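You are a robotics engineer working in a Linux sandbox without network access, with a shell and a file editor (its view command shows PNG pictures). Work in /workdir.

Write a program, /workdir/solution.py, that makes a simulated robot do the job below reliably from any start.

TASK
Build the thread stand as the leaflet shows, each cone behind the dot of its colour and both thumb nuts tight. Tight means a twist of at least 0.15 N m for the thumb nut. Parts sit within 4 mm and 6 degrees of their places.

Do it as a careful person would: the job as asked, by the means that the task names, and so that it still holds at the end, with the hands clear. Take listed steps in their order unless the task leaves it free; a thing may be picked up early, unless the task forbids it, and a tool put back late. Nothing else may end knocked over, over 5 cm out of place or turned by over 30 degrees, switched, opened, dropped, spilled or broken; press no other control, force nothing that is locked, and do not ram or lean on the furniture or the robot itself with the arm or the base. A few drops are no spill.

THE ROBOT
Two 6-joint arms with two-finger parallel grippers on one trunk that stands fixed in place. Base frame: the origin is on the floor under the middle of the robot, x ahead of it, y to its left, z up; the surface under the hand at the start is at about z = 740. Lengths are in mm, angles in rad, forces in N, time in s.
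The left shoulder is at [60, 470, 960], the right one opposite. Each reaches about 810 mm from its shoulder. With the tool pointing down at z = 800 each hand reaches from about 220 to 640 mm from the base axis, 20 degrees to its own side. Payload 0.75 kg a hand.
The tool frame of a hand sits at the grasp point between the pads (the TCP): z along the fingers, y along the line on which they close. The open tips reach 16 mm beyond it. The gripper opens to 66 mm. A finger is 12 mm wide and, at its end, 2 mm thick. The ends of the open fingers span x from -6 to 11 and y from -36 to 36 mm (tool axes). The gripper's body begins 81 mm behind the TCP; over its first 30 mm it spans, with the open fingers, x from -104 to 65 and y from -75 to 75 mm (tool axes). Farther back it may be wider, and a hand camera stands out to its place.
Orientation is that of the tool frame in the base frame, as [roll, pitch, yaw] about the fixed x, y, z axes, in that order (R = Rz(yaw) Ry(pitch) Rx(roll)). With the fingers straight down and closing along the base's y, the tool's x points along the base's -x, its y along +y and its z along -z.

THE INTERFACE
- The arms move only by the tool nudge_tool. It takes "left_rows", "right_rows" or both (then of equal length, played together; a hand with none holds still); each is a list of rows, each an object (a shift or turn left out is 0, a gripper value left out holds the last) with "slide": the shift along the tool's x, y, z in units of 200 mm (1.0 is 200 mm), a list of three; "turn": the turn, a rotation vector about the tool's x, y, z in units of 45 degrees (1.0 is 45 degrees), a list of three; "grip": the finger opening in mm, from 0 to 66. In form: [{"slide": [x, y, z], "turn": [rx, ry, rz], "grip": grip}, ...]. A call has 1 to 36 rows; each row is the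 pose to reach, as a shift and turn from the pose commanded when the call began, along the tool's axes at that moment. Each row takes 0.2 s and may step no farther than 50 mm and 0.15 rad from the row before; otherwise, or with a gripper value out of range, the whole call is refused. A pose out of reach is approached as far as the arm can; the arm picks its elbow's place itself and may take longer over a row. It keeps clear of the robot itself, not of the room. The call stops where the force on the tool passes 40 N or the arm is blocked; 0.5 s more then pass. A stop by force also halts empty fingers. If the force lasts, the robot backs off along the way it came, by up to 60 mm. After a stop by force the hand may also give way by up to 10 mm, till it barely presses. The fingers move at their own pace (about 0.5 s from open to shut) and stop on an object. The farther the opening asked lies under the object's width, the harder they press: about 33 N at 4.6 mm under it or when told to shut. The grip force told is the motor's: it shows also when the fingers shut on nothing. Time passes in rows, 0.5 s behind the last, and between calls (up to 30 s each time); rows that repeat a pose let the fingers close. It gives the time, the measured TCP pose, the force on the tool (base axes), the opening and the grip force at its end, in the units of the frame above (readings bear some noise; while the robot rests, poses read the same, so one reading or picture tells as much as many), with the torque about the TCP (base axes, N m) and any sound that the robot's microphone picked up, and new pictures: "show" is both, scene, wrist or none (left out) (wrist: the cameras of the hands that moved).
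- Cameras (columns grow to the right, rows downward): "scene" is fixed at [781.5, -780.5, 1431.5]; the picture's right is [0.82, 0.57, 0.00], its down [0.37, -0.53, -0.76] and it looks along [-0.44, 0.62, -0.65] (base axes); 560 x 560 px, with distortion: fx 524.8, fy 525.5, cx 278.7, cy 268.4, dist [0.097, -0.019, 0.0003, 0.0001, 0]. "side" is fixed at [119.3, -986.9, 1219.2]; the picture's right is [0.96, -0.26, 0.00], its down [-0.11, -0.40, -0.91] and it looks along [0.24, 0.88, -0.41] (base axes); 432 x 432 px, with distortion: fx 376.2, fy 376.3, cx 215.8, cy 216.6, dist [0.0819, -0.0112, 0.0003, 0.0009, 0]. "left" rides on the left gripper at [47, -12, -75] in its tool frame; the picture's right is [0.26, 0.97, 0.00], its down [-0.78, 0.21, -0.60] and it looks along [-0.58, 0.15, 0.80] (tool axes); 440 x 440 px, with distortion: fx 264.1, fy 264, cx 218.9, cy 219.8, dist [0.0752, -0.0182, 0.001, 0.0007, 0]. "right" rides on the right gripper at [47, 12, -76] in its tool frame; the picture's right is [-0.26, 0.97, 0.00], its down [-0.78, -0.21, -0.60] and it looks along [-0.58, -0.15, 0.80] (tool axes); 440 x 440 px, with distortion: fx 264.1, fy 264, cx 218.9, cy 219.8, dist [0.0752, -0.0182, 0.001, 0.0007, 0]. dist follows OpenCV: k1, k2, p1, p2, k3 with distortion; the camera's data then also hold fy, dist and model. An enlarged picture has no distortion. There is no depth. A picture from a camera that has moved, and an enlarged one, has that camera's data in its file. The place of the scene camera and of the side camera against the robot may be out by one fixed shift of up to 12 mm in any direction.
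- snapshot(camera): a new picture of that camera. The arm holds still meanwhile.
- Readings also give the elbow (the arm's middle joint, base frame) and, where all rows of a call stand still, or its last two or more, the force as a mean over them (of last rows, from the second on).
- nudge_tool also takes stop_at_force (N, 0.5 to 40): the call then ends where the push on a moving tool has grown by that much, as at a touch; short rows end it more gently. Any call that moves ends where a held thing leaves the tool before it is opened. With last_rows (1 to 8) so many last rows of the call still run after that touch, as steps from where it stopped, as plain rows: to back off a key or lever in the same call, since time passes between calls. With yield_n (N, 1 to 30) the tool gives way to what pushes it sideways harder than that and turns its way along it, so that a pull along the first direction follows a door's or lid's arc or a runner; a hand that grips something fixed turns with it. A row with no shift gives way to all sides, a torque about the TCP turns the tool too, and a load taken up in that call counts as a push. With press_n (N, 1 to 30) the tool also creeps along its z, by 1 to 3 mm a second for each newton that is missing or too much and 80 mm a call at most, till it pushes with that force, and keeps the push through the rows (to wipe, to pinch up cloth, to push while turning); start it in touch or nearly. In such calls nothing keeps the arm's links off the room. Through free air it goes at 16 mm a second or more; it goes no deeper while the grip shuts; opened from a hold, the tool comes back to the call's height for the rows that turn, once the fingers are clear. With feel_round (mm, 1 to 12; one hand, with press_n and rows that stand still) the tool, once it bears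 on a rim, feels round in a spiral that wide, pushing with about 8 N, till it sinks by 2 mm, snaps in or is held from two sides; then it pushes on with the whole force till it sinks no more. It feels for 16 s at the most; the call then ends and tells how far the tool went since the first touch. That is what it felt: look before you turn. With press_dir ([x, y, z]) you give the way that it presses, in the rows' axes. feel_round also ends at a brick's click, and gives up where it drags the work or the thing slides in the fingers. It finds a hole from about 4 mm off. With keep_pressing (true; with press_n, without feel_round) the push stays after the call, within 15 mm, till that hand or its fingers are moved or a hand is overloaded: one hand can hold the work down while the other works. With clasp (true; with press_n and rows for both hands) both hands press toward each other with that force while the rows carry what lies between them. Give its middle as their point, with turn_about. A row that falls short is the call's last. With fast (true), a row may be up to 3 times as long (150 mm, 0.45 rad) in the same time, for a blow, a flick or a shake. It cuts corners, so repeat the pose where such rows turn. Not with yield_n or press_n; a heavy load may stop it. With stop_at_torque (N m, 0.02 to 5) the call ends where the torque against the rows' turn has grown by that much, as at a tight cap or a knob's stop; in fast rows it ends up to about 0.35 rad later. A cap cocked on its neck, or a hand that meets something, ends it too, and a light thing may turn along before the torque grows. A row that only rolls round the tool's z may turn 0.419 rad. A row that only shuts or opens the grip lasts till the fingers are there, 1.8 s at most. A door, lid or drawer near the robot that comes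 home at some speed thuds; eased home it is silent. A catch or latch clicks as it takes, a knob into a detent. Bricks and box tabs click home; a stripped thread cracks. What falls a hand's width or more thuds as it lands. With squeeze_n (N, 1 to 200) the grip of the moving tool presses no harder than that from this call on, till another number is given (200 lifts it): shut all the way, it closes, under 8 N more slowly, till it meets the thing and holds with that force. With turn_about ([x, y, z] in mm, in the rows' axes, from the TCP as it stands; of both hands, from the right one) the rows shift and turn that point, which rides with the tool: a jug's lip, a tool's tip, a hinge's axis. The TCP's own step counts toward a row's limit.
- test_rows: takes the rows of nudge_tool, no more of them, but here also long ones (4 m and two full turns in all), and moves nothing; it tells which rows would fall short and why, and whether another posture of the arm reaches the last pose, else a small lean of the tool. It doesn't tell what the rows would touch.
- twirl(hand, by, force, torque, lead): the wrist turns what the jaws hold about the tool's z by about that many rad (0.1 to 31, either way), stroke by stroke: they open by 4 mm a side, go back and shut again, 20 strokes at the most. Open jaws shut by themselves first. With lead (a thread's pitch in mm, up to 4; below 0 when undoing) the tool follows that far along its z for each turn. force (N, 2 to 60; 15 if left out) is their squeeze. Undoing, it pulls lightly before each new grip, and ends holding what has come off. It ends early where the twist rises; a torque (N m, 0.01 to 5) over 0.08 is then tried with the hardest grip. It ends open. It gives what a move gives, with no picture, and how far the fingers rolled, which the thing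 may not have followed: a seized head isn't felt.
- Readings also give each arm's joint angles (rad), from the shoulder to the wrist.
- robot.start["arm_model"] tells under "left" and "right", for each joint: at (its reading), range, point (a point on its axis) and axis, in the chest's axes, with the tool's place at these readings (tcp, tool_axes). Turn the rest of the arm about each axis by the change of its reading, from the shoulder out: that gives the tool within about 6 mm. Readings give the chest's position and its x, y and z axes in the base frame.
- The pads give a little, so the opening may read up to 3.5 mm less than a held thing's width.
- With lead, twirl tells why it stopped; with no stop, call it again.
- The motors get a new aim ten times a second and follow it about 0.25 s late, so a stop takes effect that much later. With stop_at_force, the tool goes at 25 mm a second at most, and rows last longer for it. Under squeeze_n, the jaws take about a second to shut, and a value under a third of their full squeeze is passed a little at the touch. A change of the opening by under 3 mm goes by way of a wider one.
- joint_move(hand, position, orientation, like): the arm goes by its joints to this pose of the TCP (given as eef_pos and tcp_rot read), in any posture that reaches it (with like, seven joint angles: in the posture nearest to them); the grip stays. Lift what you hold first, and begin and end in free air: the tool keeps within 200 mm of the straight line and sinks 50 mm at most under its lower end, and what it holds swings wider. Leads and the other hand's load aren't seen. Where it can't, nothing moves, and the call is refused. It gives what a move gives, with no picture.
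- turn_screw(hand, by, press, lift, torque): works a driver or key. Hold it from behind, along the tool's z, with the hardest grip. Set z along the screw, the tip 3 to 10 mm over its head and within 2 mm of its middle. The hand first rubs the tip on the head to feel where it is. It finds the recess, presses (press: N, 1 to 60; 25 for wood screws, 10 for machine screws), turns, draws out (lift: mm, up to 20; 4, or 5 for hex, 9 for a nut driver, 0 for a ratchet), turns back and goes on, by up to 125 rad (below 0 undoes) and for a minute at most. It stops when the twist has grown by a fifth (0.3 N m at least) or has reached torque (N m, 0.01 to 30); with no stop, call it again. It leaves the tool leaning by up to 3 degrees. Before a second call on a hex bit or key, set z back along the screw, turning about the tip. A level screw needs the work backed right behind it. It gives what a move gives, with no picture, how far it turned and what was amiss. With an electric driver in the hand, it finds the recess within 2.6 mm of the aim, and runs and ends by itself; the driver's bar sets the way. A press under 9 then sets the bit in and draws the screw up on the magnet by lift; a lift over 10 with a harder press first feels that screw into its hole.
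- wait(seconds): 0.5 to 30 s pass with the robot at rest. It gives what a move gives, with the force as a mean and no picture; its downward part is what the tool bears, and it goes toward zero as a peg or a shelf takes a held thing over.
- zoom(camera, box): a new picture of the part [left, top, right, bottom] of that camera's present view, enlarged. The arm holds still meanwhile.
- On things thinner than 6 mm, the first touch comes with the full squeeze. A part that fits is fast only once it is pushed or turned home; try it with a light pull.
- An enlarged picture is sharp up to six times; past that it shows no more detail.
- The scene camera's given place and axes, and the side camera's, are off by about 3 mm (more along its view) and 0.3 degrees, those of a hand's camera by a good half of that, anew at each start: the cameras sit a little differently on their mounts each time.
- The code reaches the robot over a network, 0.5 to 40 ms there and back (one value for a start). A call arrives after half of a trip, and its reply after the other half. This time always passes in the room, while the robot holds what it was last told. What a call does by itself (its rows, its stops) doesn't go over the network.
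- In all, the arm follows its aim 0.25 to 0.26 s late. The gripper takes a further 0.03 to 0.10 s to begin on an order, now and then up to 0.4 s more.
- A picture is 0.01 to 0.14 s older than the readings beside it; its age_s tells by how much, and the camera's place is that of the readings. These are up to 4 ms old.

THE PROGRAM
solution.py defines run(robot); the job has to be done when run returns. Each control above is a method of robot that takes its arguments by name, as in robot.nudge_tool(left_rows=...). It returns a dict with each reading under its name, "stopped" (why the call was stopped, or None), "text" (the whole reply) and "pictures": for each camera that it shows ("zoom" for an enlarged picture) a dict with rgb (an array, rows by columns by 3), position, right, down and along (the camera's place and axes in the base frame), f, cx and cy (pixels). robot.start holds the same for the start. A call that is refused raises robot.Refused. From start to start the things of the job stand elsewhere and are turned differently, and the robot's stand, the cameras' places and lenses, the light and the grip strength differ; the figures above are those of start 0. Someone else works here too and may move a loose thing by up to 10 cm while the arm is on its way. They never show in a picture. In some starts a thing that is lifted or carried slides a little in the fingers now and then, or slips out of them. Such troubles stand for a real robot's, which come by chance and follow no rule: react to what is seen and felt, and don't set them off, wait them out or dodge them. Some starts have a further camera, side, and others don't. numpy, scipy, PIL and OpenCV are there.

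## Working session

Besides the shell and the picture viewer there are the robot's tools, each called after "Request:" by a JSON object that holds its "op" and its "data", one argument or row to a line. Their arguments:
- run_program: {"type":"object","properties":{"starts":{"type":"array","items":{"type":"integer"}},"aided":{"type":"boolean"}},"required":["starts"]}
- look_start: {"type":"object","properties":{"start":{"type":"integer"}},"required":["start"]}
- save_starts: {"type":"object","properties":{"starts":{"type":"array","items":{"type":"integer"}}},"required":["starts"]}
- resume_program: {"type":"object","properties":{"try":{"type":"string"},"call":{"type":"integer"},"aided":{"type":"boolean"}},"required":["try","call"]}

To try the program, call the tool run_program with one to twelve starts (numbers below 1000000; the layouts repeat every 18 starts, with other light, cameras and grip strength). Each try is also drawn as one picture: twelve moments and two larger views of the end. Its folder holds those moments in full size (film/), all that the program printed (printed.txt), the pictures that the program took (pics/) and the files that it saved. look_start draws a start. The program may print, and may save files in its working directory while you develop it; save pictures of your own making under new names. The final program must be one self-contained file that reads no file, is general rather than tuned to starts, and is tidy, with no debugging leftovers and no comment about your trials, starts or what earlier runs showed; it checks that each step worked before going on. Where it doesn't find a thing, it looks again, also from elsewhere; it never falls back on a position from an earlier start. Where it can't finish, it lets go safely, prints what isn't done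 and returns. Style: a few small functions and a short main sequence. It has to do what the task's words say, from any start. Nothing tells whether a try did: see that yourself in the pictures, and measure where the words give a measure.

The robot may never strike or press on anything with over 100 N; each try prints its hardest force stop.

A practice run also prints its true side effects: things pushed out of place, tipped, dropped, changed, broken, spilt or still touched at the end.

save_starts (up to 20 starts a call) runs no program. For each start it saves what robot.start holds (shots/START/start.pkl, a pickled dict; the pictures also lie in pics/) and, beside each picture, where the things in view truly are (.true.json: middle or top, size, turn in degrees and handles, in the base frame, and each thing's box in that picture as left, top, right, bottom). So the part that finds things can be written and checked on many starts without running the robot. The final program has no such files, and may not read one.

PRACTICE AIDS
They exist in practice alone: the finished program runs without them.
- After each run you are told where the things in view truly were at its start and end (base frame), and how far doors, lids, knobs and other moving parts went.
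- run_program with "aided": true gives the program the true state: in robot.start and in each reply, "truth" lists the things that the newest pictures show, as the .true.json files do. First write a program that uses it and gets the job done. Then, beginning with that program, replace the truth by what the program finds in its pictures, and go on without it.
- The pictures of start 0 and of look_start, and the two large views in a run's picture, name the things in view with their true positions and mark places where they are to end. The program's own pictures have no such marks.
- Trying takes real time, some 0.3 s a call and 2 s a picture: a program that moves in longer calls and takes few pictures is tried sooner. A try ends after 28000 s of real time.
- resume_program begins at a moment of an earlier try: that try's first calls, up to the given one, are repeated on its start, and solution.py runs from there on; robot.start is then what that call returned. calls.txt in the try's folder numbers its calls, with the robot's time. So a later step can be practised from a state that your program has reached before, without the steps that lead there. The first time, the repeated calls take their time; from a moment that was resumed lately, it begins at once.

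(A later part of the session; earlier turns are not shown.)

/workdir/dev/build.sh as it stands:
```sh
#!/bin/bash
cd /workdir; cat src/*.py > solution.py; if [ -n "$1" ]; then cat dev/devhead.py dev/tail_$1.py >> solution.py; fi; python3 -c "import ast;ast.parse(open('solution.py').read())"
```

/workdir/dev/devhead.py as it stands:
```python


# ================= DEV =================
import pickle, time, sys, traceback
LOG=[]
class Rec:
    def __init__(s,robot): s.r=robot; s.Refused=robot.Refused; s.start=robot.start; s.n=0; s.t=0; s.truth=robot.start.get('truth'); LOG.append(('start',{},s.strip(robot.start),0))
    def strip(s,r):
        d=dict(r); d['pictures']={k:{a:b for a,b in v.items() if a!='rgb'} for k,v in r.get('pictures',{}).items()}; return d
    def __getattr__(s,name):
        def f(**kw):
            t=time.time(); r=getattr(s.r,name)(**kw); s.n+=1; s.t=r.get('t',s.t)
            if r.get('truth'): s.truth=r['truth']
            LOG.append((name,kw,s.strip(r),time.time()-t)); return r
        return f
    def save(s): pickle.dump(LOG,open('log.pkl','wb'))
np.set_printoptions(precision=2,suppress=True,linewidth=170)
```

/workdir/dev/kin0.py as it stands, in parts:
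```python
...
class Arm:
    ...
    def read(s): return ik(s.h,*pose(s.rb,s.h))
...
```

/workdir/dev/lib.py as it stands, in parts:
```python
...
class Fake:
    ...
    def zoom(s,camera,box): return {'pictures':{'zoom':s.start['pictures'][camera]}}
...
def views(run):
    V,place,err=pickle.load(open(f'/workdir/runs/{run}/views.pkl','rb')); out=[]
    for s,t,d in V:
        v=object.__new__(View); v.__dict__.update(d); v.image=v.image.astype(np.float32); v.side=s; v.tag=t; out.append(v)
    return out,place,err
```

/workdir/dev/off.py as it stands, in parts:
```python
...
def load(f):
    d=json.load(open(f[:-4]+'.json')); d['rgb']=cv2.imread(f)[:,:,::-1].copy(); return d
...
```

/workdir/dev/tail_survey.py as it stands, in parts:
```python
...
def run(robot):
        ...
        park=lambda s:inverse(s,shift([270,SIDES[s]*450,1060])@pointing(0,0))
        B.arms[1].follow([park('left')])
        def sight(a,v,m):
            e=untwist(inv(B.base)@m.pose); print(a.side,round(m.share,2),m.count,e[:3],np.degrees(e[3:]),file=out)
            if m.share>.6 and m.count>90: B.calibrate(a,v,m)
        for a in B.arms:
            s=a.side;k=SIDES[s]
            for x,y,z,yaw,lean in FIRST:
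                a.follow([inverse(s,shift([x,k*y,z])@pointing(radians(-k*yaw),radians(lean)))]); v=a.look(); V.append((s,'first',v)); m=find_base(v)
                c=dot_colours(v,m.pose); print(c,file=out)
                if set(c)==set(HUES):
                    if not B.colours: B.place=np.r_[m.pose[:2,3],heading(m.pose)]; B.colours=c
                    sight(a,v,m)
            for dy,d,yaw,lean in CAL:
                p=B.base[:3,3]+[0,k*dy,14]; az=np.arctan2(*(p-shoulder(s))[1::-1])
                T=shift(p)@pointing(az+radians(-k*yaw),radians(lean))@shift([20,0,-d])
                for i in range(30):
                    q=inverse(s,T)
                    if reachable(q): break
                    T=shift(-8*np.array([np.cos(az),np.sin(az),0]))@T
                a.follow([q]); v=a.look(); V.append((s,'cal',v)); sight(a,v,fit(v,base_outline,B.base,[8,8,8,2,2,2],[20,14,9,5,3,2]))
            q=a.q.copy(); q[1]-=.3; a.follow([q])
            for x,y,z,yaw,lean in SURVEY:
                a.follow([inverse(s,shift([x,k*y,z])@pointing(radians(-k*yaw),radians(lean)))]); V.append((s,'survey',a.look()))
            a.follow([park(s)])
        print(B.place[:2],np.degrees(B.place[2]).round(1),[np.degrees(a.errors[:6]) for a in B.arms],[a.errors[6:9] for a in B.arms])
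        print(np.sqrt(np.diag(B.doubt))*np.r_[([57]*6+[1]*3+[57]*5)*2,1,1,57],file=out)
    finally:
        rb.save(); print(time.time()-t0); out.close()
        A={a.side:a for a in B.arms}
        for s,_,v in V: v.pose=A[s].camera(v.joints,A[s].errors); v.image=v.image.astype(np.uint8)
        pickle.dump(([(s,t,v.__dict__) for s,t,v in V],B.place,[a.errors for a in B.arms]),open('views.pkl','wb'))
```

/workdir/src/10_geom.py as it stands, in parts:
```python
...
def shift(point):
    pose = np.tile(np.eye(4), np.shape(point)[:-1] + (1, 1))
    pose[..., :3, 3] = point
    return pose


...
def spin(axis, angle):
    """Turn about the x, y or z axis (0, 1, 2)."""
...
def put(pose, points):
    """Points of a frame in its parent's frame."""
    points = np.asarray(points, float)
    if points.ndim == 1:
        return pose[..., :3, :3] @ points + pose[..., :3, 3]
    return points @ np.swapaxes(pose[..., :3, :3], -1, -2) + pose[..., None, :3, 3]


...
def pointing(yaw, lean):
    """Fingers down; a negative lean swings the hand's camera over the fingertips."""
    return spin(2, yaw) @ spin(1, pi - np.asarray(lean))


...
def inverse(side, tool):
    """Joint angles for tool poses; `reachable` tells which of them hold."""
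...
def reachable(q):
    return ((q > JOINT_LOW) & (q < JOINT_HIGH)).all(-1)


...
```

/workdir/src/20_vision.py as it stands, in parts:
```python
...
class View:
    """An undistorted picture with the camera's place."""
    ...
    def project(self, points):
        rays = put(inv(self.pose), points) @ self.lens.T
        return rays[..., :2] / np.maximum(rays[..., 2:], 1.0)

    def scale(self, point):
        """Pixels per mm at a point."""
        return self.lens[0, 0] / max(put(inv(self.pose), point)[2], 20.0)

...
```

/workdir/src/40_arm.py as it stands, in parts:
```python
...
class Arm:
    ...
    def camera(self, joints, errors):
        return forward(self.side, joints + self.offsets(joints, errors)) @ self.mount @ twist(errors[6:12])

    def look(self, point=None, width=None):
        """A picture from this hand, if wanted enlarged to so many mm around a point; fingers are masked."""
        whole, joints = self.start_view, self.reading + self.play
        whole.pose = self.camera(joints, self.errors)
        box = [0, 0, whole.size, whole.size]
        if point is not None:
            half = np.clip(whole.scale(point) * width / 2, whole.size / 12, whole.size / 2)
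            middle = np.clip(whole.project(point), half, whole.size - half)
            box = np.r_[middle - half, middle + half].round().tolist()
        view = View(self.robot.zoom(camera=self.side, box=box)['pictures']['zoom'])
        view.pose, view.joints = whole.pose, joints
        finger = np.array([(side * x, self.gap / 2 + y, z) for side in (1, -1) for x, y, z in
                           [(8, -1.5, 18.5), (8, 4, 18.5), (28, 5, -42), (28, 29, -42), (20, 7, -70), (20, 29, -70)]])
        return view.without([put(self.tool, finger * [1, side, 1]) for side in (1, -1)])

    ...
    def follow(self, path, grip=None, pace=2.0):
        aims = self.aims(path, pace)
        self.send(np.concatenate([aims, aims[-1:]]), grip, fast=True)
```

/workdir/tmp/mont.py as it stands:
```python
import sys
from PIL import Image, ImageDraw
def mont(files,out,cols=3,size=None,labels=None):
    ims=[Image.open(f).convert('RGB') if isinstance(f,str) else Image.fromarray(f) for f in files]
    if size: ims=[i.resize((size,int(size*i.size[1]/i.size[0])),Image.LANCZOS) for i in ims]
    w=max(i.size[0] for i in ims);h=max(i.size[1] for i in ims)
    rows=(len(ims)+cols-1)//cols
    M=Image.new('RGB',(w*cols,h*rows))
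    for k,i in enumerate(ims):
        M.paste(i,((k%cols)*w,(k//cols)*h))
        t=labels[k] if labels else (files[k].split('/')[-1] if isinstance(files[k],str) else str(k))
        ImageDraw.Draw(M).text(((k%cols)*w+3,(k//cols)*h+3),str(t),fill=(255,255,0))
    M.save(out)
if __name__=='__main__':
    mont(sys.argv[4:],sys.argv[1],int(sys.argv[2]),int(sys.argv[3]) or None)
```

View /workdir/tmp/a.png

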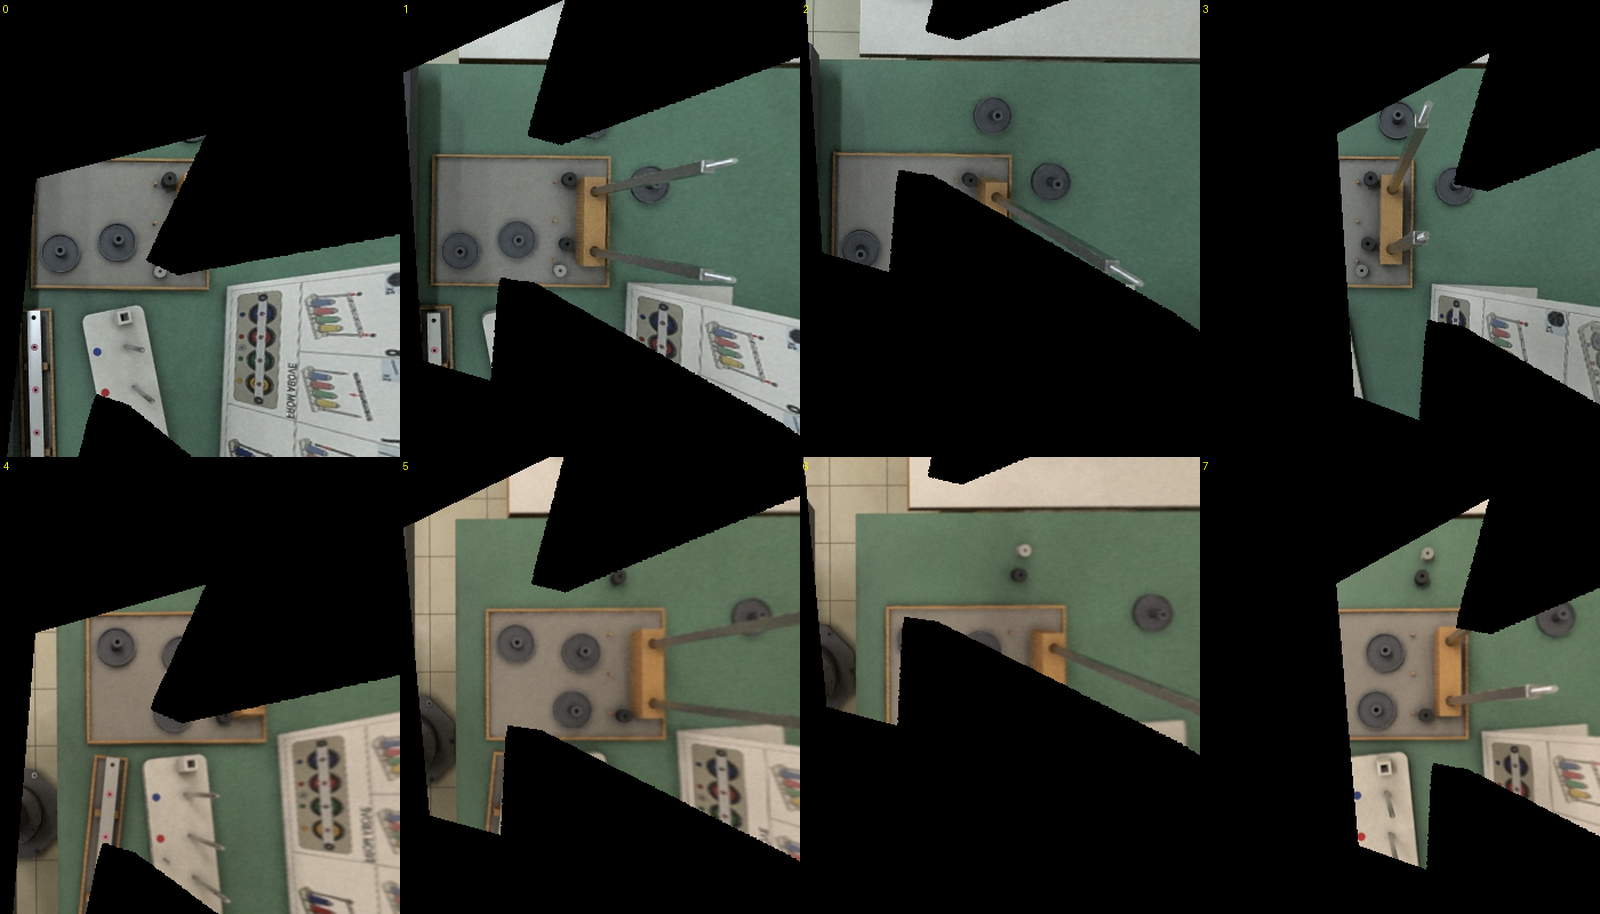

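```bash
cd /workdir && python3 - <<'EOF'
s=open('dev/tail_survey.py').read()
s=s.replace("""            a.follow([park(s)])
""","""            for name,p,w,yaw,lean,d in CLOSE[s]:
                p=np.array(p,float)
                if name in('spindle','pin','socket'): p=put(B.base,p)
                elif name not in('nut','bobbin'): p=put(spin(2,.01),p)
                T=shift(p)@pointing(radians(yaw),radians(lean))@shift([10,0,-d]); q=inverse(s,T)
                if not reachable(q): print(name,'unreach');continue
                hi=q-[0,.55,0,0,0,0]; a.follow([hi,q]); V.append((s,name,a.look(p,w))); a.follow([hi])
            a.follow([park(s)])
""")
s="""CLOSE={'right':[('nut',(446,-385,752),60,0,-12,90),('nut',(446,-385,752),60,10,40,90),('bobbin',(428,-226,752),50,0,-12,90),('bobbin',(428,-226,752),50,30,40,90),
('dish',(353,-284,755),100,0,-12,90),('dish',(353,-284,755),100,30,42,90),('post',(478,-368,950),70,0,45,90),('post',(478,-368,950),70,0,-10,70),('block',(478,-318,760),220,0,30,170),
('bar',(210,-140,764),90,0,-12,90),('bar',(210,-140,764),90,30,42,100),('bar',(212,-60,764),130,10,35,110),('spindle',(109.5,11,90),50,40,35,70),('pin',(0,-37,25),50,30,35,100),('socket',(160,11,30),60,30,35,100)],
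'left':[('holder',(248,303,770),80,0,-12,100),('holder',(316,272,770),80,-30,35,110),('cone',(399,300,840),90,0,-12,90),('cone',(399,300,805),150,-30,45,140)]}
"""+s
open('dev/tail_close.py','w').write(s)
EOF
dev/build.sh close
```

```text
(no output)
```

Request:
{"op": "run_program", "data": {
  "starts": [0]
}}

```text
start 0: the program ran to its end; ended at 102 s after 105 calls; force stops 1, the hardest at 43 N; side effects: none; picture: runs/011_start0/film.png
truly, at the start (base frame, mm): thread stand base middle [381.0, 11.0, 790.0], turned -102.0 degrees; cone dish middle [489.0, -505.0, 749.0], turned 79.0 degrees; cone holder middle [248.0, 303.0, 766.0], turned -91.0 degrees; yellow overlock cone middle [490.0, 394.0, 802.0], turned -112.0 degrees; cone dish middle [252.0, -263.0, 755.0], turned -90.0 degrees; cone holder middle [250.0, 413.0, 766.0], turned -91.0 degrees; green overlock cone middle [487.0, 298.0, 802.0], turned -91.0 degrees; cone dish middle [353.0, -284.0, 755.0], turned 41.0 degrees; cone holder middle [316.0, 272.0, 766.0], turned 66.0 degrees; red overlock cone middle [402.0, 410.0, 802.0], turned -91.0 degrees; cone dish middle [595.0, -387.0, 749.0], turned -104.0 degrees; cone holder middle [321.0, 377.0, 766.0], turned 168.0 degrees; blue overlock cone middle [399.0, 300.0, 802.0], turned -91.0 degrees; thread guide bar middle [215.0, 14.0, 764.0], turned -92.0 degrees; square post middle [478.0, -268.0, 856.0], turned -90.0 degrees; square post middle [478.0, -368.0, 856.0], turned -90.0 degrees
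truly, at the end (base frame, mm): thread stand base middle [381.0, 11.0, 790.0], turned -102.0 degrees; cone dish middle [489.0, -505.0, 749.0], turned 79.0 degrees; cone holder middle [248.0, 303.0, 766.0], turned -91.0 degrees; yellow overlock cone middle [490.0, 394.0, 802.0], turned -112.0 degrees; cone dish middle [252.0, -263.0, 755.0], turned -90.0 degrees; cone holder middle [250.0, 413.0, 766.0], turned -91.0 degrees; green overlock cone middle [487.0, 298.0, 802.0], turned -91.0 degrees; cone dish middle [353.0, -284.0, 755.0], turned 41.0 degrees; cone holder middle [316.0, 272.0, 766.0], turned 66.0 degrees; red overlock cone middle [402.0, 410.0, 802.0], turned -91.0 degrees; cone dish middle [595.0, -387.0, 749.0], turned -104.0 degrees; cone holder middle [321.0, 377.0, 766.0], turned 168.0 degrees; blue overlock cone middle [399.0, 300.0, 802.0], turned -91.0 degrees; thread guide bar middle [215.0, 14.0, 764.0], turned -92.0 degrees; square post middle [478.0, -268.0, 856.0], turned -90.0 degrees; square post middle [478.0, -368.0, 856.0], turned -90.0 degrees
nut unreach
bobbin unreach
dish unreach
spindle unreach
socket unreach
holder unreach
cone unreach
[381.04  14.45] -101.0 [array([ 1.08,  0.1 ,  0.01, -1.06, -1.51,  0.96]), array([ 1.26,  0.08, -0.05, -1.65,  2.19, -1.3 ])] [array([ 0.51, -0.84,  1.85]), array([-0.96, -1.07,  1.73])]
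116.28389239311218
```

```bash
cd /workdir && cat > tmp/t6.py <<'EOF'
exec(open('dev/lib.py').read())
V,pl,err=views('011_start0'); V=[v for v in V if v.tag not in('first','cal','survey')]
mont([v.image.astype(np.uint8) for v in V],'tmp/a.png',5,320)
EOF
python3 tmp/t6.py
```

```text
(no output)
```

View /workdir/tmp/a.png

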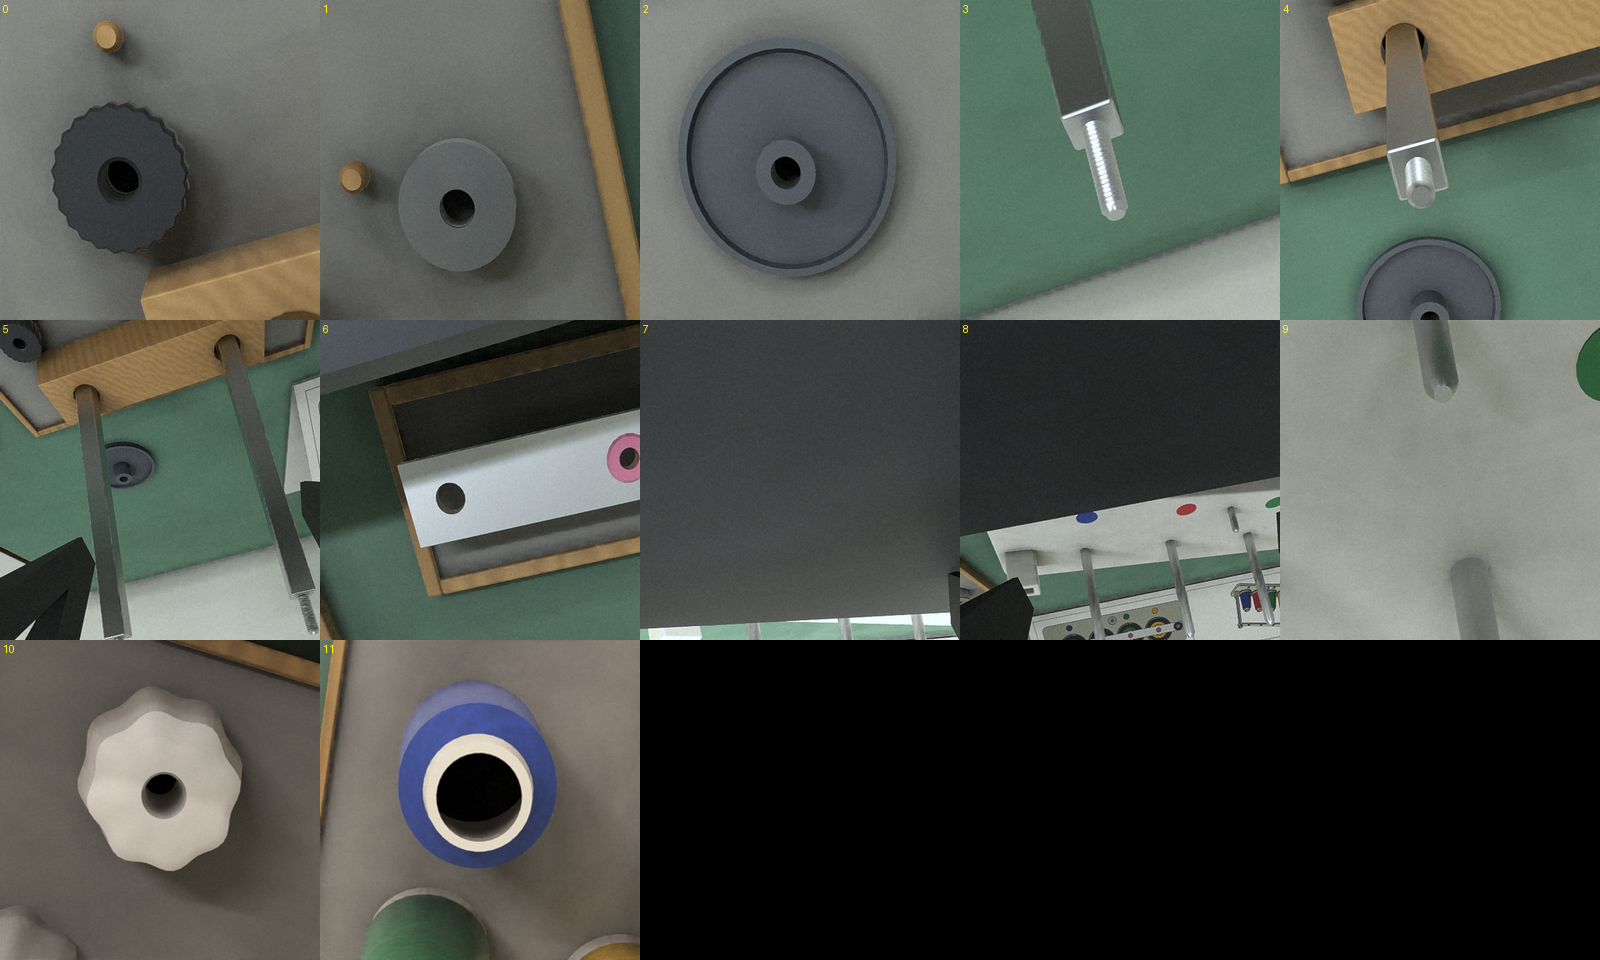

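```bash
cd /workdir && python3 - <<'EOF'
import pickle
L=pickle.load(open('runs/011_start0/log.pkl','rb'))
for i,l in enumerate(L):
    if l[2].get('stopped'): print(i,l[0],l[2]['text'][:700])
EOF
python3 tmp/mont.py tmp/a.png 4 400 shots/{0,3,7,8}/pics/000_scene.png shots/{0,3,7,8}/pics/000_side.png
```

```text
35 nudge_tool t: 32.4
left_eef_pos: [267.7, 448.1, 1060.4]
left_tcp_rot: [-3.122, 0.01, 3.138]
left_wrist_force: [-0.2, 0.2, 0.1]
left_torque: [0.05, 0.09, 0.01]
left_finger_gap: 65.9
left_grip_force: 0.1
left_joint angles: [0.089, -0.506, 0.0, 2.047, 0.017, 1.59, 0.084]
left_elbow: [-33.0, 478.0, 1251.0]
right_eef_pos: [465.1, -379.0, 894.1]
right_tcp_rot: [3.08, -0.105, -3.121]
right_wrist_force: [-0.4, 0.0, 1.7]
right_torque: [0.04, -0.07, -0.03]
right_finger_gap: 65.9
right_grip_force: 0.1
right_joint angles: [0.183, 0.361, 0.0, 1.648, 0.082, 1.229, 0.134]
right_elbow: [219.1, -440.0, 1220.1]
right joints allow a turn about the tool's z of: [2.793, -3.142]
chest position: [0.2, 0.0, 960.1]
chest axes:
```

View /workdir/tmp/a.png

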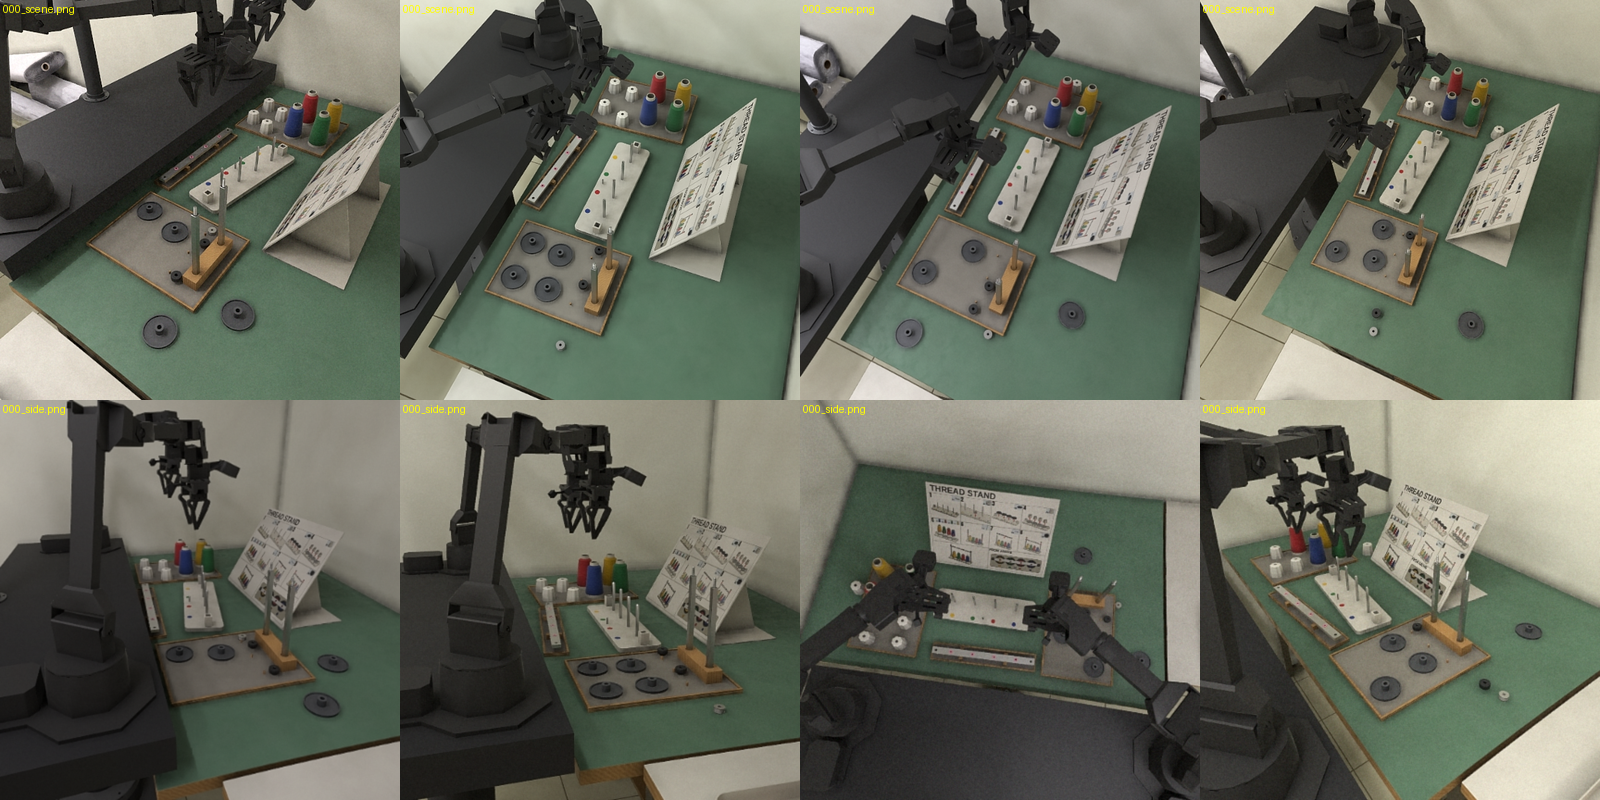

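```bash
cd /workdir && python3 - <<'EOF'
s=open('src/40_arm.py').read()
a=s.index("    def look("); b=s.index("        finger = np.array")
s=s[:a]+'''    def look(self, point, width):
        """A picture enlarged to so many mm around a point."""
        whole = self.start_view
        whole.pose = self.camera(self.reading + self.play, self.errors)
        half = np.clip(whole.scale(point) * width / 2 / whole.size, 1 / 12, 1 / 2)
        middle = np.clip(whole.project(point) / whole.size, half, 1 - half)
        return self.picture(np.r_[middle - half, middle + half])

    def picture(self, box=(0, 0, 1, 1)):
        """A picture from this hand, with the fingers masked out."""
        box = np.multiply(box, self.start_view.size).round().tolist()
        view = View(self.robot.zoom(camera=self.side, box=box)['pictures']['zoom'])
        view.joints = self.reading + self.play
        view.pose = self.camera(view.joints, self.errors)
'''+s[b:]
open('src/40_arm.py','w').write(s)
s=open('dev/tail_survey.py').read()
s=s.replace("a.look()","a.picture()")
s=s.replace("V.append((s,'survey',a.picture()))","V.append((s,'survey',a.picture())); V+=[(s,'tile',a.picture(b)) for b in TILES]")
s="TILES=[(0,0,.56,.56),(.44,0,1,.56),(.22,.3,.78,.86)]\n"+s
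s=s.replace("        print(B.place[:2]","""        if abs(B.place[0]-381)+abs(B.place[1]-14)<5:
            for cam in ('side','scene'):
                v=View(rb.start['pictures'][cam]); h=v.size/12
                for p in [(446,-388,752),(430,-232,752),(489,-505,750),(210,-140,764),(399,300,802),(316,272,766)]:
                    c=v.project(np.array(p,float)); rb.zoom(camera=cam,box=np.r_[c-h,c+h].round().tolist())
        if 0: print(B.place[:2]""")
open('dev/tail_survey.py','w').write(s)
EOF
dev/build.sh survey
```

```text
(no output)
```

Request:
{"op": "run_program", "data": {
  "starts": [0,1,3,5,7,9,13,16]
}}

```text
start 0: the program ran to its end; ended at 65 s after 111 calls; force stops 0; side effects: none; picture: runs/012_start0/film.png
truly, at the start (base frame, mm): thread stand base middle [381.0, 11.0, 790.0], turned -102.0 degrees; cone dish middle [489.0, -505.0, 749.0], turned 79.0 degrees; cone holder middle [248.0, 303.0, 766.0], turned -91.0 degrees; yellow overlock cone middle [490.0, 394.0, 802.0], turned -112.0 degrees; cone dish middle [252.0, -263.0, 755.0], turned -90.0 degrees; cone holder middle [250.0, 413.0, 766.0], turned -91.0 degrees; green overlock cone middle [487.0, 298.0, 802.0], turned -91.0 degrees; cone dish middle [353.0, -284.0, 755.0], turned 41.0 degrees; cone holder middle [316.0, 272.0, 766.0], turned 66.0 degrees; red overlock cone middle [402.0, 410.0, 802.0], turned -91.0 degrees; cone dish middle [595.0, -387.0, 749.0], turned -104.0 degrees; cone holder middle [321.0, 377.0, 766.0], turned 168.0 degrees; blue overlock cone middle [399.0, 300.0, 802.0], turned -91.0 degrees; thread guide bar middle [215.0, 14.0, 764.0], turned -92.0 degrees; square post middle [478.0, -268.0, 856.0], turned -90.0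 degrees; square post middle [478.0, -368.0, 856.0], turned -90.0 degrees
truly, at the end (base frame, mm): thread stand base middle [381.0, 11.0, 790.0], turned -102.0 degrees; cone dish middle [489.0, -505.0, 749.0], turned 79.0 degrees; cone holder middle [248.0, 303.0, 766.0], turned -91.0 degrees; yellow overlock cone middle [490.0, 394.0, 802.0], turned -112.0 degrees; cone dish middle [252.0, -263.0, 755.0], turned -90.0 degrees; cone holder middle [250.0, 413.0, 766.0], turned -91.0 degrees; green overlock cone middle [487.0, 298.0, 802.0], turned -91.0 degrees; cone dish middle [353.0, -284.0, 755.0], turned 41.0 degrees; cone holder middle [316.0, 272.0, 766.0], turned 66.0 degrees; red overlock cone middle [402.0, 410.0, 802.0], turned -91.0 degrees; cone dish middle [595.0, -387.0, 749.0], turned -104.0 degrees; cone holder middle [321.0, 377.0, 766.0], turned 168.0 degrees; blue overlock cone middle [399.0, 300.0, 802.0], turned -91.0 degrees; thread guide bar middle [215.0, 14.0, 764.0], turned -92.0 degrees; square post middle [478.0, -268.0, 856.0], turned -90.0 degrees; square post middle [478.0, -368.0, 856.0], turned -90.0 degrees
127.79049563407898

start 1: the program ran to its end; ended at 65 s after 99 calls; force stops 0; side effects: none; picture: runs/012_start1/film.png
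truly, at the start (base frame, mm): thread stand base middle [450.0, 66.0, 790.0], turned -103.0 degrees; cone dish middle [394.0, -446.0, 749.0], turned -61.0 degrees; cone holder middle [308.0, 316.0, 766.0], turned -101.0 degrees; yellow overlock cone middle [532.0, 462.0, 802.0], turned -19.0 degrees; cone dish middle [302.0, -213.0, 755.0], turned -90.0 degrees; cone holder middle [317.0, 424.0, 766.0], turned 102.0 degrees; green overlock cone middle [528.0, 333.0, 802.0], turned -90.0 degrees; cone dish middle [399.0, -323.0, 755.0], turned -90.0 degrees; cone holder middle [647.0, 412.0, 760.0], turned 136.0 degrees; red overlock cone middle [440.0, 443.0, 802.0], turned -90.0 degrees; cone dish middle [737.0, -328.0, 749.0], turned -102.0 degrees; cone holder middle [642.0, 333.0, 760.0], turned -110.0 degrees; blue overlock cone middle [440.0, 333.0, 802.0], turned -90.0 degrees; thread guide bar middle [257.0, 64.0, 764.0], turned -93.0 degrees; square post middle [528.0, -218.0, 856.0], turned -90.0 degrees; square post middle [528.0, -318.0, 856.0], turned -90.0 degrees
truly, at the end (base frame, mm): thread stand base middle [450.0, 66.0, 790.0], turned -103.0 degrees; cone dish middle [394.0, -446.0, 749.0], turned -61.0 degrees; cone holder middle [308.0, 316.0, 766.0], turned -101.0 degrees; yellow overlock cone middle [532.0, 462.0, 802.0], turned -19.0 degrees; cone dish middle [302.0, -213.0, 755.0], turned -90.0 degrees; cone holder middle [317.0, 424.0, 766.0], turned 102.0 degrees; green overlock cone middle [528.0, 333.0, 802.0], turned -90.0 degrees; cone dish middle [399.0, -323.0, 755.0], turned -90.0 degrees; cone holder middle [647.0, 412.0, 760.0], turned 136.0 degrees; red overlock cone middle [440.0, 443.0, 802.0], turned -90.0 degrees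; cone dish middle [737.0, -328.0, 749.0], turned -102.0 degrees; cone holder middle [642.0, 333.0, 760.0], turned -110.0 degrees; blue overlock cone middle [440.0, 333.0, 802.0], turned -90.0 degrees; thread guide bar middle [257.0, 64.0, 764.0], turned -93.0 degrees; square post middle [528.0, -218.0, 856.0], turned -90.0 degrees; square post middle [528.0, -318.0, 856.0], turned -90.0 degrees
118.46750020980835

start 3: the program ran to its end; ended at 64 s after 99 calls; force stops 0; side effects: none; picture: runs/012_start3/film.png
truly, at the start (base frame, mm): thread stand base middle [445.0, 44.0, 790.0], turned -91.0 degrees; cone dish middle [302.0, -323.0, 755.0], turned -90.0 degrees; cone holder middle [298.0, 344.0, 766.0], turned -88.0 degrees; yellow overlock cone middle [533.0, 452.0, 802.0], turned -91.0 degrees; cone dish middle [302.0, -213.0, 755.0], turned -90.0 degrees; cone holder middle [294.0, 453.0, 766.0], turned -88.0 degrees; green overlock cone middle [538.0, 353.0, 802.0], turned -88.0 degrees; cone dish middle [399.0, -323.0, 755.0], turned -90.0 degrees; cone holder middle [372.0, 313.0, 766.0], turned 110.0 degrees; red overlock cone middle [445.0, 460.0, 802.0], turned -88.0 degrees; cone dish middle [388.0, -220.0, 755.0], turned 5.0 degrees; cone holder middle [362.0, 437.0, 766.0], turned 140.0 degrees; blue overlock cone middle [450.0, 350.0, 802.0], turned -88.0 degrees; thread guide bar middle [261.0, 72.0, 764.0], turned -96.0 degrees; square post middle [528.0, -218.0, 856.0], turned -90.0 degrees; square post middle [528.0, -318.0, 856.0], turned -90.0 degrees
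truly, at the end (base frame, mm): thread stand base middle [445.0, 44.0, 790.0], turned -91.0 degrees; cone dish middle [302.0, -323.0, 755.0], turned -90.0 degrees; cone holder middle [298.0, 344.0, 766.0], turned -88.0 degrees; yellow overlock cone middle [533.0, 452.0, 802.0], turned -91.0 degrees; cone dish middle [302.0, -213.0, 755.0], turned -90.0 degrees; cone holder middle [294.0, 453.0, 766.0], turned -88.0 degrees; green overlock cone middle [538.0, 353.0, 802.0], turned -88.0 degrees; cone dish middle [399.0, -323.0, 755.0], turned -90.0 degrees; cone holder middle [372.0, 313.0, 766.0], turned 110.0 degrees; red overlock cone middle [445.0, 460.0, 802.0], turned -88.0 degrees; cone dish middle [388.0, -220.0, 755.0], turned 5.0 degrees; cone holder middle [362.0, 437.0, 766.0], turned 140.0 degrees; blue overlock cone middle [450.0, 350.0, 802.0], turned -88.0 degrees; thread guide bar middle [261.0, 72.0, 764.0], turned -96.0 degrees; square post middle [528.0, -218.0, 856.0], turned -90.0 degrees; square post middle [528.0, -318.0, 856.0], turned -90.0 degrees
107.85047912597656

start 5: the program ran to its end; ended at 63 s after 99 calls; force stops 0; side effects: none; picture: runs/012_start5/film.png
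truly, at the start (base frame, mm): thread stand base middle [462.0, 57.0, 790.0], turned -87.0 degrees; cone dish middle [302.0, -323.0, 755.0], turned -90.0 degrees; cone holder middle [362.0, 543.0, 760.0], turned 80.0 degrees; yellow overlock cone middle [528.0, 443.0, 802.0], turned -90.0 degrees; cone dish middle [369.0, -447.0, 749.0], turned 75.0 degrees; cone holder middle [288.0, 443.0, 766.0], turned -90.0 degrees; green overlock cone middle [528.0, 333.0, 802.0], turned -90.0 degrees; cone dish middle [702.0, -265.0, 749.0], turned 26.0 degrees; cone holder middle [329.0, 336.0, 766.0], turned -84.0 degrees; red overlock cone middle [440.0, 443.0, 802.0], turned -90.0 degrees; cone dish middle [470.0, -337.0, 755.0], turned 2.0 degrees; cone holder middle [360.0, 443.0, 766.0], turned -90.0 degrees; blue overlock cone middle [440.0, 333.0, 802.0], turned -90.0 degrees; thread guide bar middle [278.0, 49.0, 764.0], turned -97.0 degrees; square post middle [528.0, -218.0, 856.0], turned -90.0 degrees; square post middle [528.0, -318.0, 856.0], turned -90.0 degrees
truly, at the end (base frame, mm): thread stand base middle [462.0, 57.0, 790.0], turned -87.0 degrees; cone dish middle [302.0, -323.0, 755.0], turned -90.0 degrees; cone holder middle [362.0, 543.0, 760.0], turned 80.0 degrees; yellow overlock cone middle [528.0, 443.0, 802.0], turned -90.0 degrees; cone dish middle [369.0, -447.0, 749.0], turned 75.0 degrees; cone holder middle [288.0, 443.0, 766.0], turned -90.0 degrees; green overlock cone middle [528.0, 333.0, 802.0], turned -90.0 degrees; cone dish middle [702.0, -265.0, 749.0], turned 26.0 degrees; cone holder middle [329.0, 336.0, 766.0], turned -84.0 degrees; red overlock cone middle [440.0, 443.0, 802.0], turned -90.0 degrees; cone dish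 middle [470.0, -337.0, 755.0], turned 2.0 degrees; cone holder middle [360.0, 443.0, 766.0], turned -90.0 degrees; blue overlock cone middle [440.0, 333.0, 802.0], turned -90.0 degrees; thread guide bar middle [278.0, 49.0, 764.0], turned -97.0 degrees; square post middle [528.0, -218.0, 856.0], turned -90.0 degrees; square post middle [528.0, -318.0, 856.0], turned -90.0 degrees
108.42072534561157

start 7: the program ran to its end; ended at 64 s after 99 calls; force stops 0; side effects: none; picture: runs/012_start7/film.png
truly, at the start (base frame, mm): thread stand base middle [449.0, 119.0, 790.0], turned -91.0 degrees; cone dish middle [302.0, -273.0, 755.0], turned -90.0 degrees; cone holder middle [288.0, 388.0, 766.0], turned -92.0 degrees; yellow overlock cone middle [531.0, 491.0, 802.0], turned -92.0 degrees; cone dish middle [711.0, -213.0, 749.0], turned -8.0 degrees; cone holder middle [291.0, 498.0, 766.0], turned -92.0 degrees; green overlock cone middle [528.0, 381.0, 802.0], turned -92.0 degrees; cone dish middle [346.0, -425.0, 749.0], turned -94.0 degrees; cone holder middle [360.0, 386.0, 766.0], turned -92.0 degrees; red overlock cone middle [443.0, 494.0, 802.0], turned -92.0 degrees; cone dish middle [399.0, -163.0, 755.0], turned -90.0 degrees; cone holder middle [464.0, 578.0, 760.0], turned 43.0 degrees; blue overlock cone middle [440.0, 384.0, 802.0], turned -92.0 degrees; thread guide bar middle [284.0, 98.0, 764.0], turned -89.0 degrees; square post middle [528.0, -168.0, 856.0], turned -90.0 degrees; square post middle [528.0, -268.0, 856.0], turned -90.0 degrees
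truly, at the end (base frame, mm): thread stand base middle [449.0, 119.0, 790.0], turned -91.0 degrees; cone dish middle [302.0, -273.0, 755.0], turned -90.0 degrees; cone holder middle [288.0, 388.0, 766.0], turned -92.0 degrees; yellow overlock cone middle [531.0, 491.0, 802.0], turned -92.0 degrees; cone dish middle [711.0, -213.0, 749.0], turned -8.0 degrees; cone holder middle [291.0, 498.0, 766.0], turned -92.0 degrees; green overlock cone middle [528.0, 381.0, 802.0], turned -92.0 degrees; cone dish middle [346.0, -425.0, 749.0], turned -94.0 degrees; cone holder middle [360.0, 386.0, 766.0], turned -92.0 degrees; red overlock cone middle [443.0, 494.0, 802.0], turned -92.0 degrees; cone dish middle [399.0, -163.0, 755.0], turned -90.0 degrees; cone holder middle [464.0, 578.0, 760.0], turned 43.0 degrees; blue overlock cone middle [440.0, 384.0, 802.0], turned -92.0 degrees; thread guide bar middle [284.0, 98.0, 764.0], turned -89.0 degrees; square post middle [528.0, -168.0, 856.0], turned -90.0 degrees; square post middle [528.0, -268.0, 856.0], turned -90.0 degrees
107.86871194839478

start 9: the program ran to its end; ended at 66 s after 99 calls; force stops 0; side effects: none; picture: runs/012_start9/film.png
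truly, at the start (base frame, mm): thread stand base middle [375.0, 3.0, 790.0], turned 99.0 degrees; cone dish middle [316.0, -381.0, 755.0], turned -42.0 degrees; cone holder middle [238.0, 283.0, 766.0], turned -90.0 degrees; yellow overlock cone middle [478.0, 393.0, 802.0], turned -90.0 degrees; cone dish middle [252.0, -263.0, 755.0], turned -90.0 degrees; cone holder middle [316.0, 395.0, 766.0], turned -177.0 degrees; green overlock cone middle [478.0, 283.0, 802.0], turned -90.0 degrees; cone dish middle [609.0, -438.0, 749.0], turned 112.0 degrees; cone holder middle [400.0, 486.0, 760.0], turned -112.0 degrees; red overlock cone middle [390.0, 393.0, 802.0], turned -90.0 degrees; cone dish middle [349.0, -263.0, 755.0], turned -90.0 degrees; cone holder middle [576.0, 364.0, 760.0], turned -175.0 degrees; blue overlock cone middle [390.0, 283.0, 802.0], turned -90.0 degrees; thread guide bar middle [229.0, 20.0, 764.0], turned -87.0 degrees; square post middle [478.0, -268.0, 856.0], turned -90.0 degrees; square post middle [478.0, -368.0, 856.0], turned -90.0 degrees
truly, at the end (base frame, mm): thread stand base middle [375.0, 3.0, 790.0], turned 99.0 degrees; cone dish middle [316.0, -381.0, 755.0], turned -42.0 degrees; cone holder middle [238.0, 283.0, 766.0], turned -90.0 degrees; yellow overlock cone middle [478.0, 393.0, 802.0], turned -90.0 degrees; cone dish middle [252.0, -263.0, 755.0], turned -90.0 degrees; cone holder middle [316.0, 395.0, 766.0], turned -177.0 degrees; green overlock cone middle [478.0, 283.0, 802.0], turned -90.0 degrees; cone dish middle [609.0, -438.0, 749.0], turned 112.0 degrees; cone holder middle [400.0, 486.0, 760.0], turned -112.0 degrees; red overlock cone middle [390.0, 393.0, 802.0], turned -90.0 degrees; cone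 dish middle [349.0, -263.0, 755.0], turned -90.0 degrees; cone holder middle [576.0, 364.0, 760.0], turned -175.0 degrees; blue overlock cone middle [390.0, 283.0, 802.0], turned -90.0 degrees; thread guide bar middle [229.0, 20.0, 764.0], turned -87.0 degrees; square post middle [478.0, -268.0, 856.0], turned -90.0 degrees; square post middle [478.0, -368.0, 856.0], turned -90.0 degrees
110.05021643638611

start 13: the program ran to its end; ended at 64 s after 99 calls; force stops 0; side effects: none; picture: runs/012_start13/film.png
truly, at the start (base frame, mm): thread stand base middle [388.0, 68.0, 790.0], turned -91.0 degrees; cone dish middle [331.0, -442.0, 749.0], turned -140.0 degrees; cone holder middle [238.0, 333.0, 766.0], turned -90.0 degrees; yellow overlock cone middle [478.0, 443.0, 802.0], turned -90.0 degrees; cone dish middle [252.0, -213.0, 755.0], turned -90.0 degrees; cone holder middle [308.0, 329.0, 766.0], turned -171.0 degrees; green overlock cone middle [486.0, 350.0, 802.0], turned 1.0 degrees; cone dish middle [317.0, -306.0, 755.0], turned -70.0 degrees; cone holder middle [570.0, 450.0, 760.0], turned 105.0 degrees; red overlock cone middle [387.0, 470.0, 802.0], turned 134.0 degrees; cone dish middle [645.0, -197.0, 749.0], turned 118.0 degrees; cone holder middle [318.0, 592.0, 760.0], turned 6.0 degrees; blue overlock cone middle [390.0, 333.0, 802.0], turned -90.0 degrees; thread guide bar middle [282.0, 53.0, 764.0], turned -90.0 degrees; square post middle [478.0, -218.0, 856.0], turned -90.0 degrees; square post middle [478.0, -318.0, 856.0], turned -90.0 degrees
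truly, at the end (base frame, mm): thread stand base middle [388.0, 68.0, 790.0], turned -91.0 degrees; cone dish middle [331.0, -442.0, 749.0], turned -140.0 degrees; cone holder middle [238.0, 333.0, 766.0], turned -90.0 degrees; yellow overlock cone middle [478.0, 443.0, 802.0], turned -90.0 degrees; cone dish middle [252.0, -213.0, 755.0], turned -90.0 degrees; cone holder middle [308.0, 329.0, 766.0], turned -171.0 degrees; green overlock cone middle [486.0, 350.0, 802.0], turned 1.0 degrees; cone dish middle [317.0, -306.0, 755.0], turned -70.0 degrees; cone holder middle [570.0, 450.0, 760.0], turned 105.0 degrees; red overlock cone middle [387.0, 470.0, 802.0], turned 134.0 degrees; cone dish middle [645.0, -197.0, 749.0], turned 118.0 degrees; cone holder middle [318.0, 592.0, 760.0], turned 6.0 degrees; blue overlock cone middle [390.0, 333.0, 802.0], turned -90.0 degrees; thread guide bar middle [282.0, 53.0, 764.0], turned -90.0 degrees; square post middle [478.0, -218.0, 856.0], turned -90.0 degrees; square post middle [478.0, -318.0, 856.0], turned -90.0 degrees
115.32824897766113

start 16: the program ran to its end; ended at 63 s after 99 calls; force stops 0; side effects: none; picture: runs/012_start16/film.png
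truly, at the start (base frame, mm): thread stand base middle [411.0, 8.0, 790.0], turned -93.0 degrees; cone dish middle [398.0, -529.0, 749.0], turned 167.0 degrees; cone holder middle [318.0, 337.0, 766.0], turned 63.0 degrees; yellow overlock cone middle [478.0, 368.0, 802.0], turned 87.0 degrees; cone dish middle [252.0, -263.0, 755.0], turned -90.0 degrees; cone holder middle [263.0, 528.0, 760.0], turned 103.0 degrees; green overlock cone middle [489.0, 271.0, 802.0], turned -89.0 degrees; cone dish middle [349.0, -373.0, 755.0], turned -90.0 degrees; cone holder middle [390.0, 492.0, 760.0], turned 145.0 degrees; red overlock cone middle [400.0, 380.0, 802.0], turned -89.0 degrees; cone dish middle [349.0, -263.0, 755.0], turned -90.0 degrees; cone holder middle [586.0, 392.0, 760.0], turned -172.0 degrees; blue overlock cone middle [401.0, 270.0, 802.0], turned -89.0 degrees; thread guide bar middle [235.0, 10.0, 764.0], turned -84.0 degrees; square post middle [478.0, -268.0, 856.0], turned -90.0 degrees; square post middle [478.0, -368.0, 856.0], turned -90.0 degrees
truly, at the end (base frame, mm): thread stand base middle [411.0, 8.0, 790.0], turned -93.0 degrees; cone dish middle [398.0, -529.0, 749.0], turned 167.0 degrees; cone holder middle [318.0, 337.0, 766.0], turned 63.0 degrees; yellow overlock cone middle [478.0, 368.0, 802.0], turned 87.0 degrees; cone dish middle [252.0, -263.0, 755.0], turned -90.0 degrees; cone holder middle [263.0, 528.0, 760.0], turned 103.0 degrees; green overlock cone middle [489.0, 271.0, 802.0], turned -89.0 degrees; cone dish middle [349.0, -373.0, 755.0], turned -90.0 degrees; cone holder middle [390.0, 492.0, 760.0], turned 145.0 degrees; red overlock cone middle [400.0, 380.0, 802.0], turned -89.0 degrees; cone dish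 middle [349.0, -263.0, 755.0], turned -90.0 degrees; cone holder middle [586.0, 392.0, 760.0], turned -172.0 degrees; blue overlock cone middle [401.0, 270.0, 802.0], turned -89.0 degrees; thread guide bar middle [235.0, 10.0, 764.0], turned -84.0 degrees; square post middle [478.0, -268.0, 856.0], turned -90.0 degrees; square post middle [478.0, -368.0, 856.0], turned -90.0 degrees
115.0271863937378
```

```bash
cd /workdir && ls runs && python3 tmp/mont.py tmp/a.png 6 260 $(ls runs/012_start0/pics/*zoom.png | tail -12)
```

```text
002_start2
003_start0
004_start0
004_start4
004_start9
005_start2
006_start2
007_start3
008_start3
009_start8
010_start0
010_start8
011_start0
012_start0
012_start1
012_start13
012_start16
012_start3
012_start5
012_start7
012_start9
```

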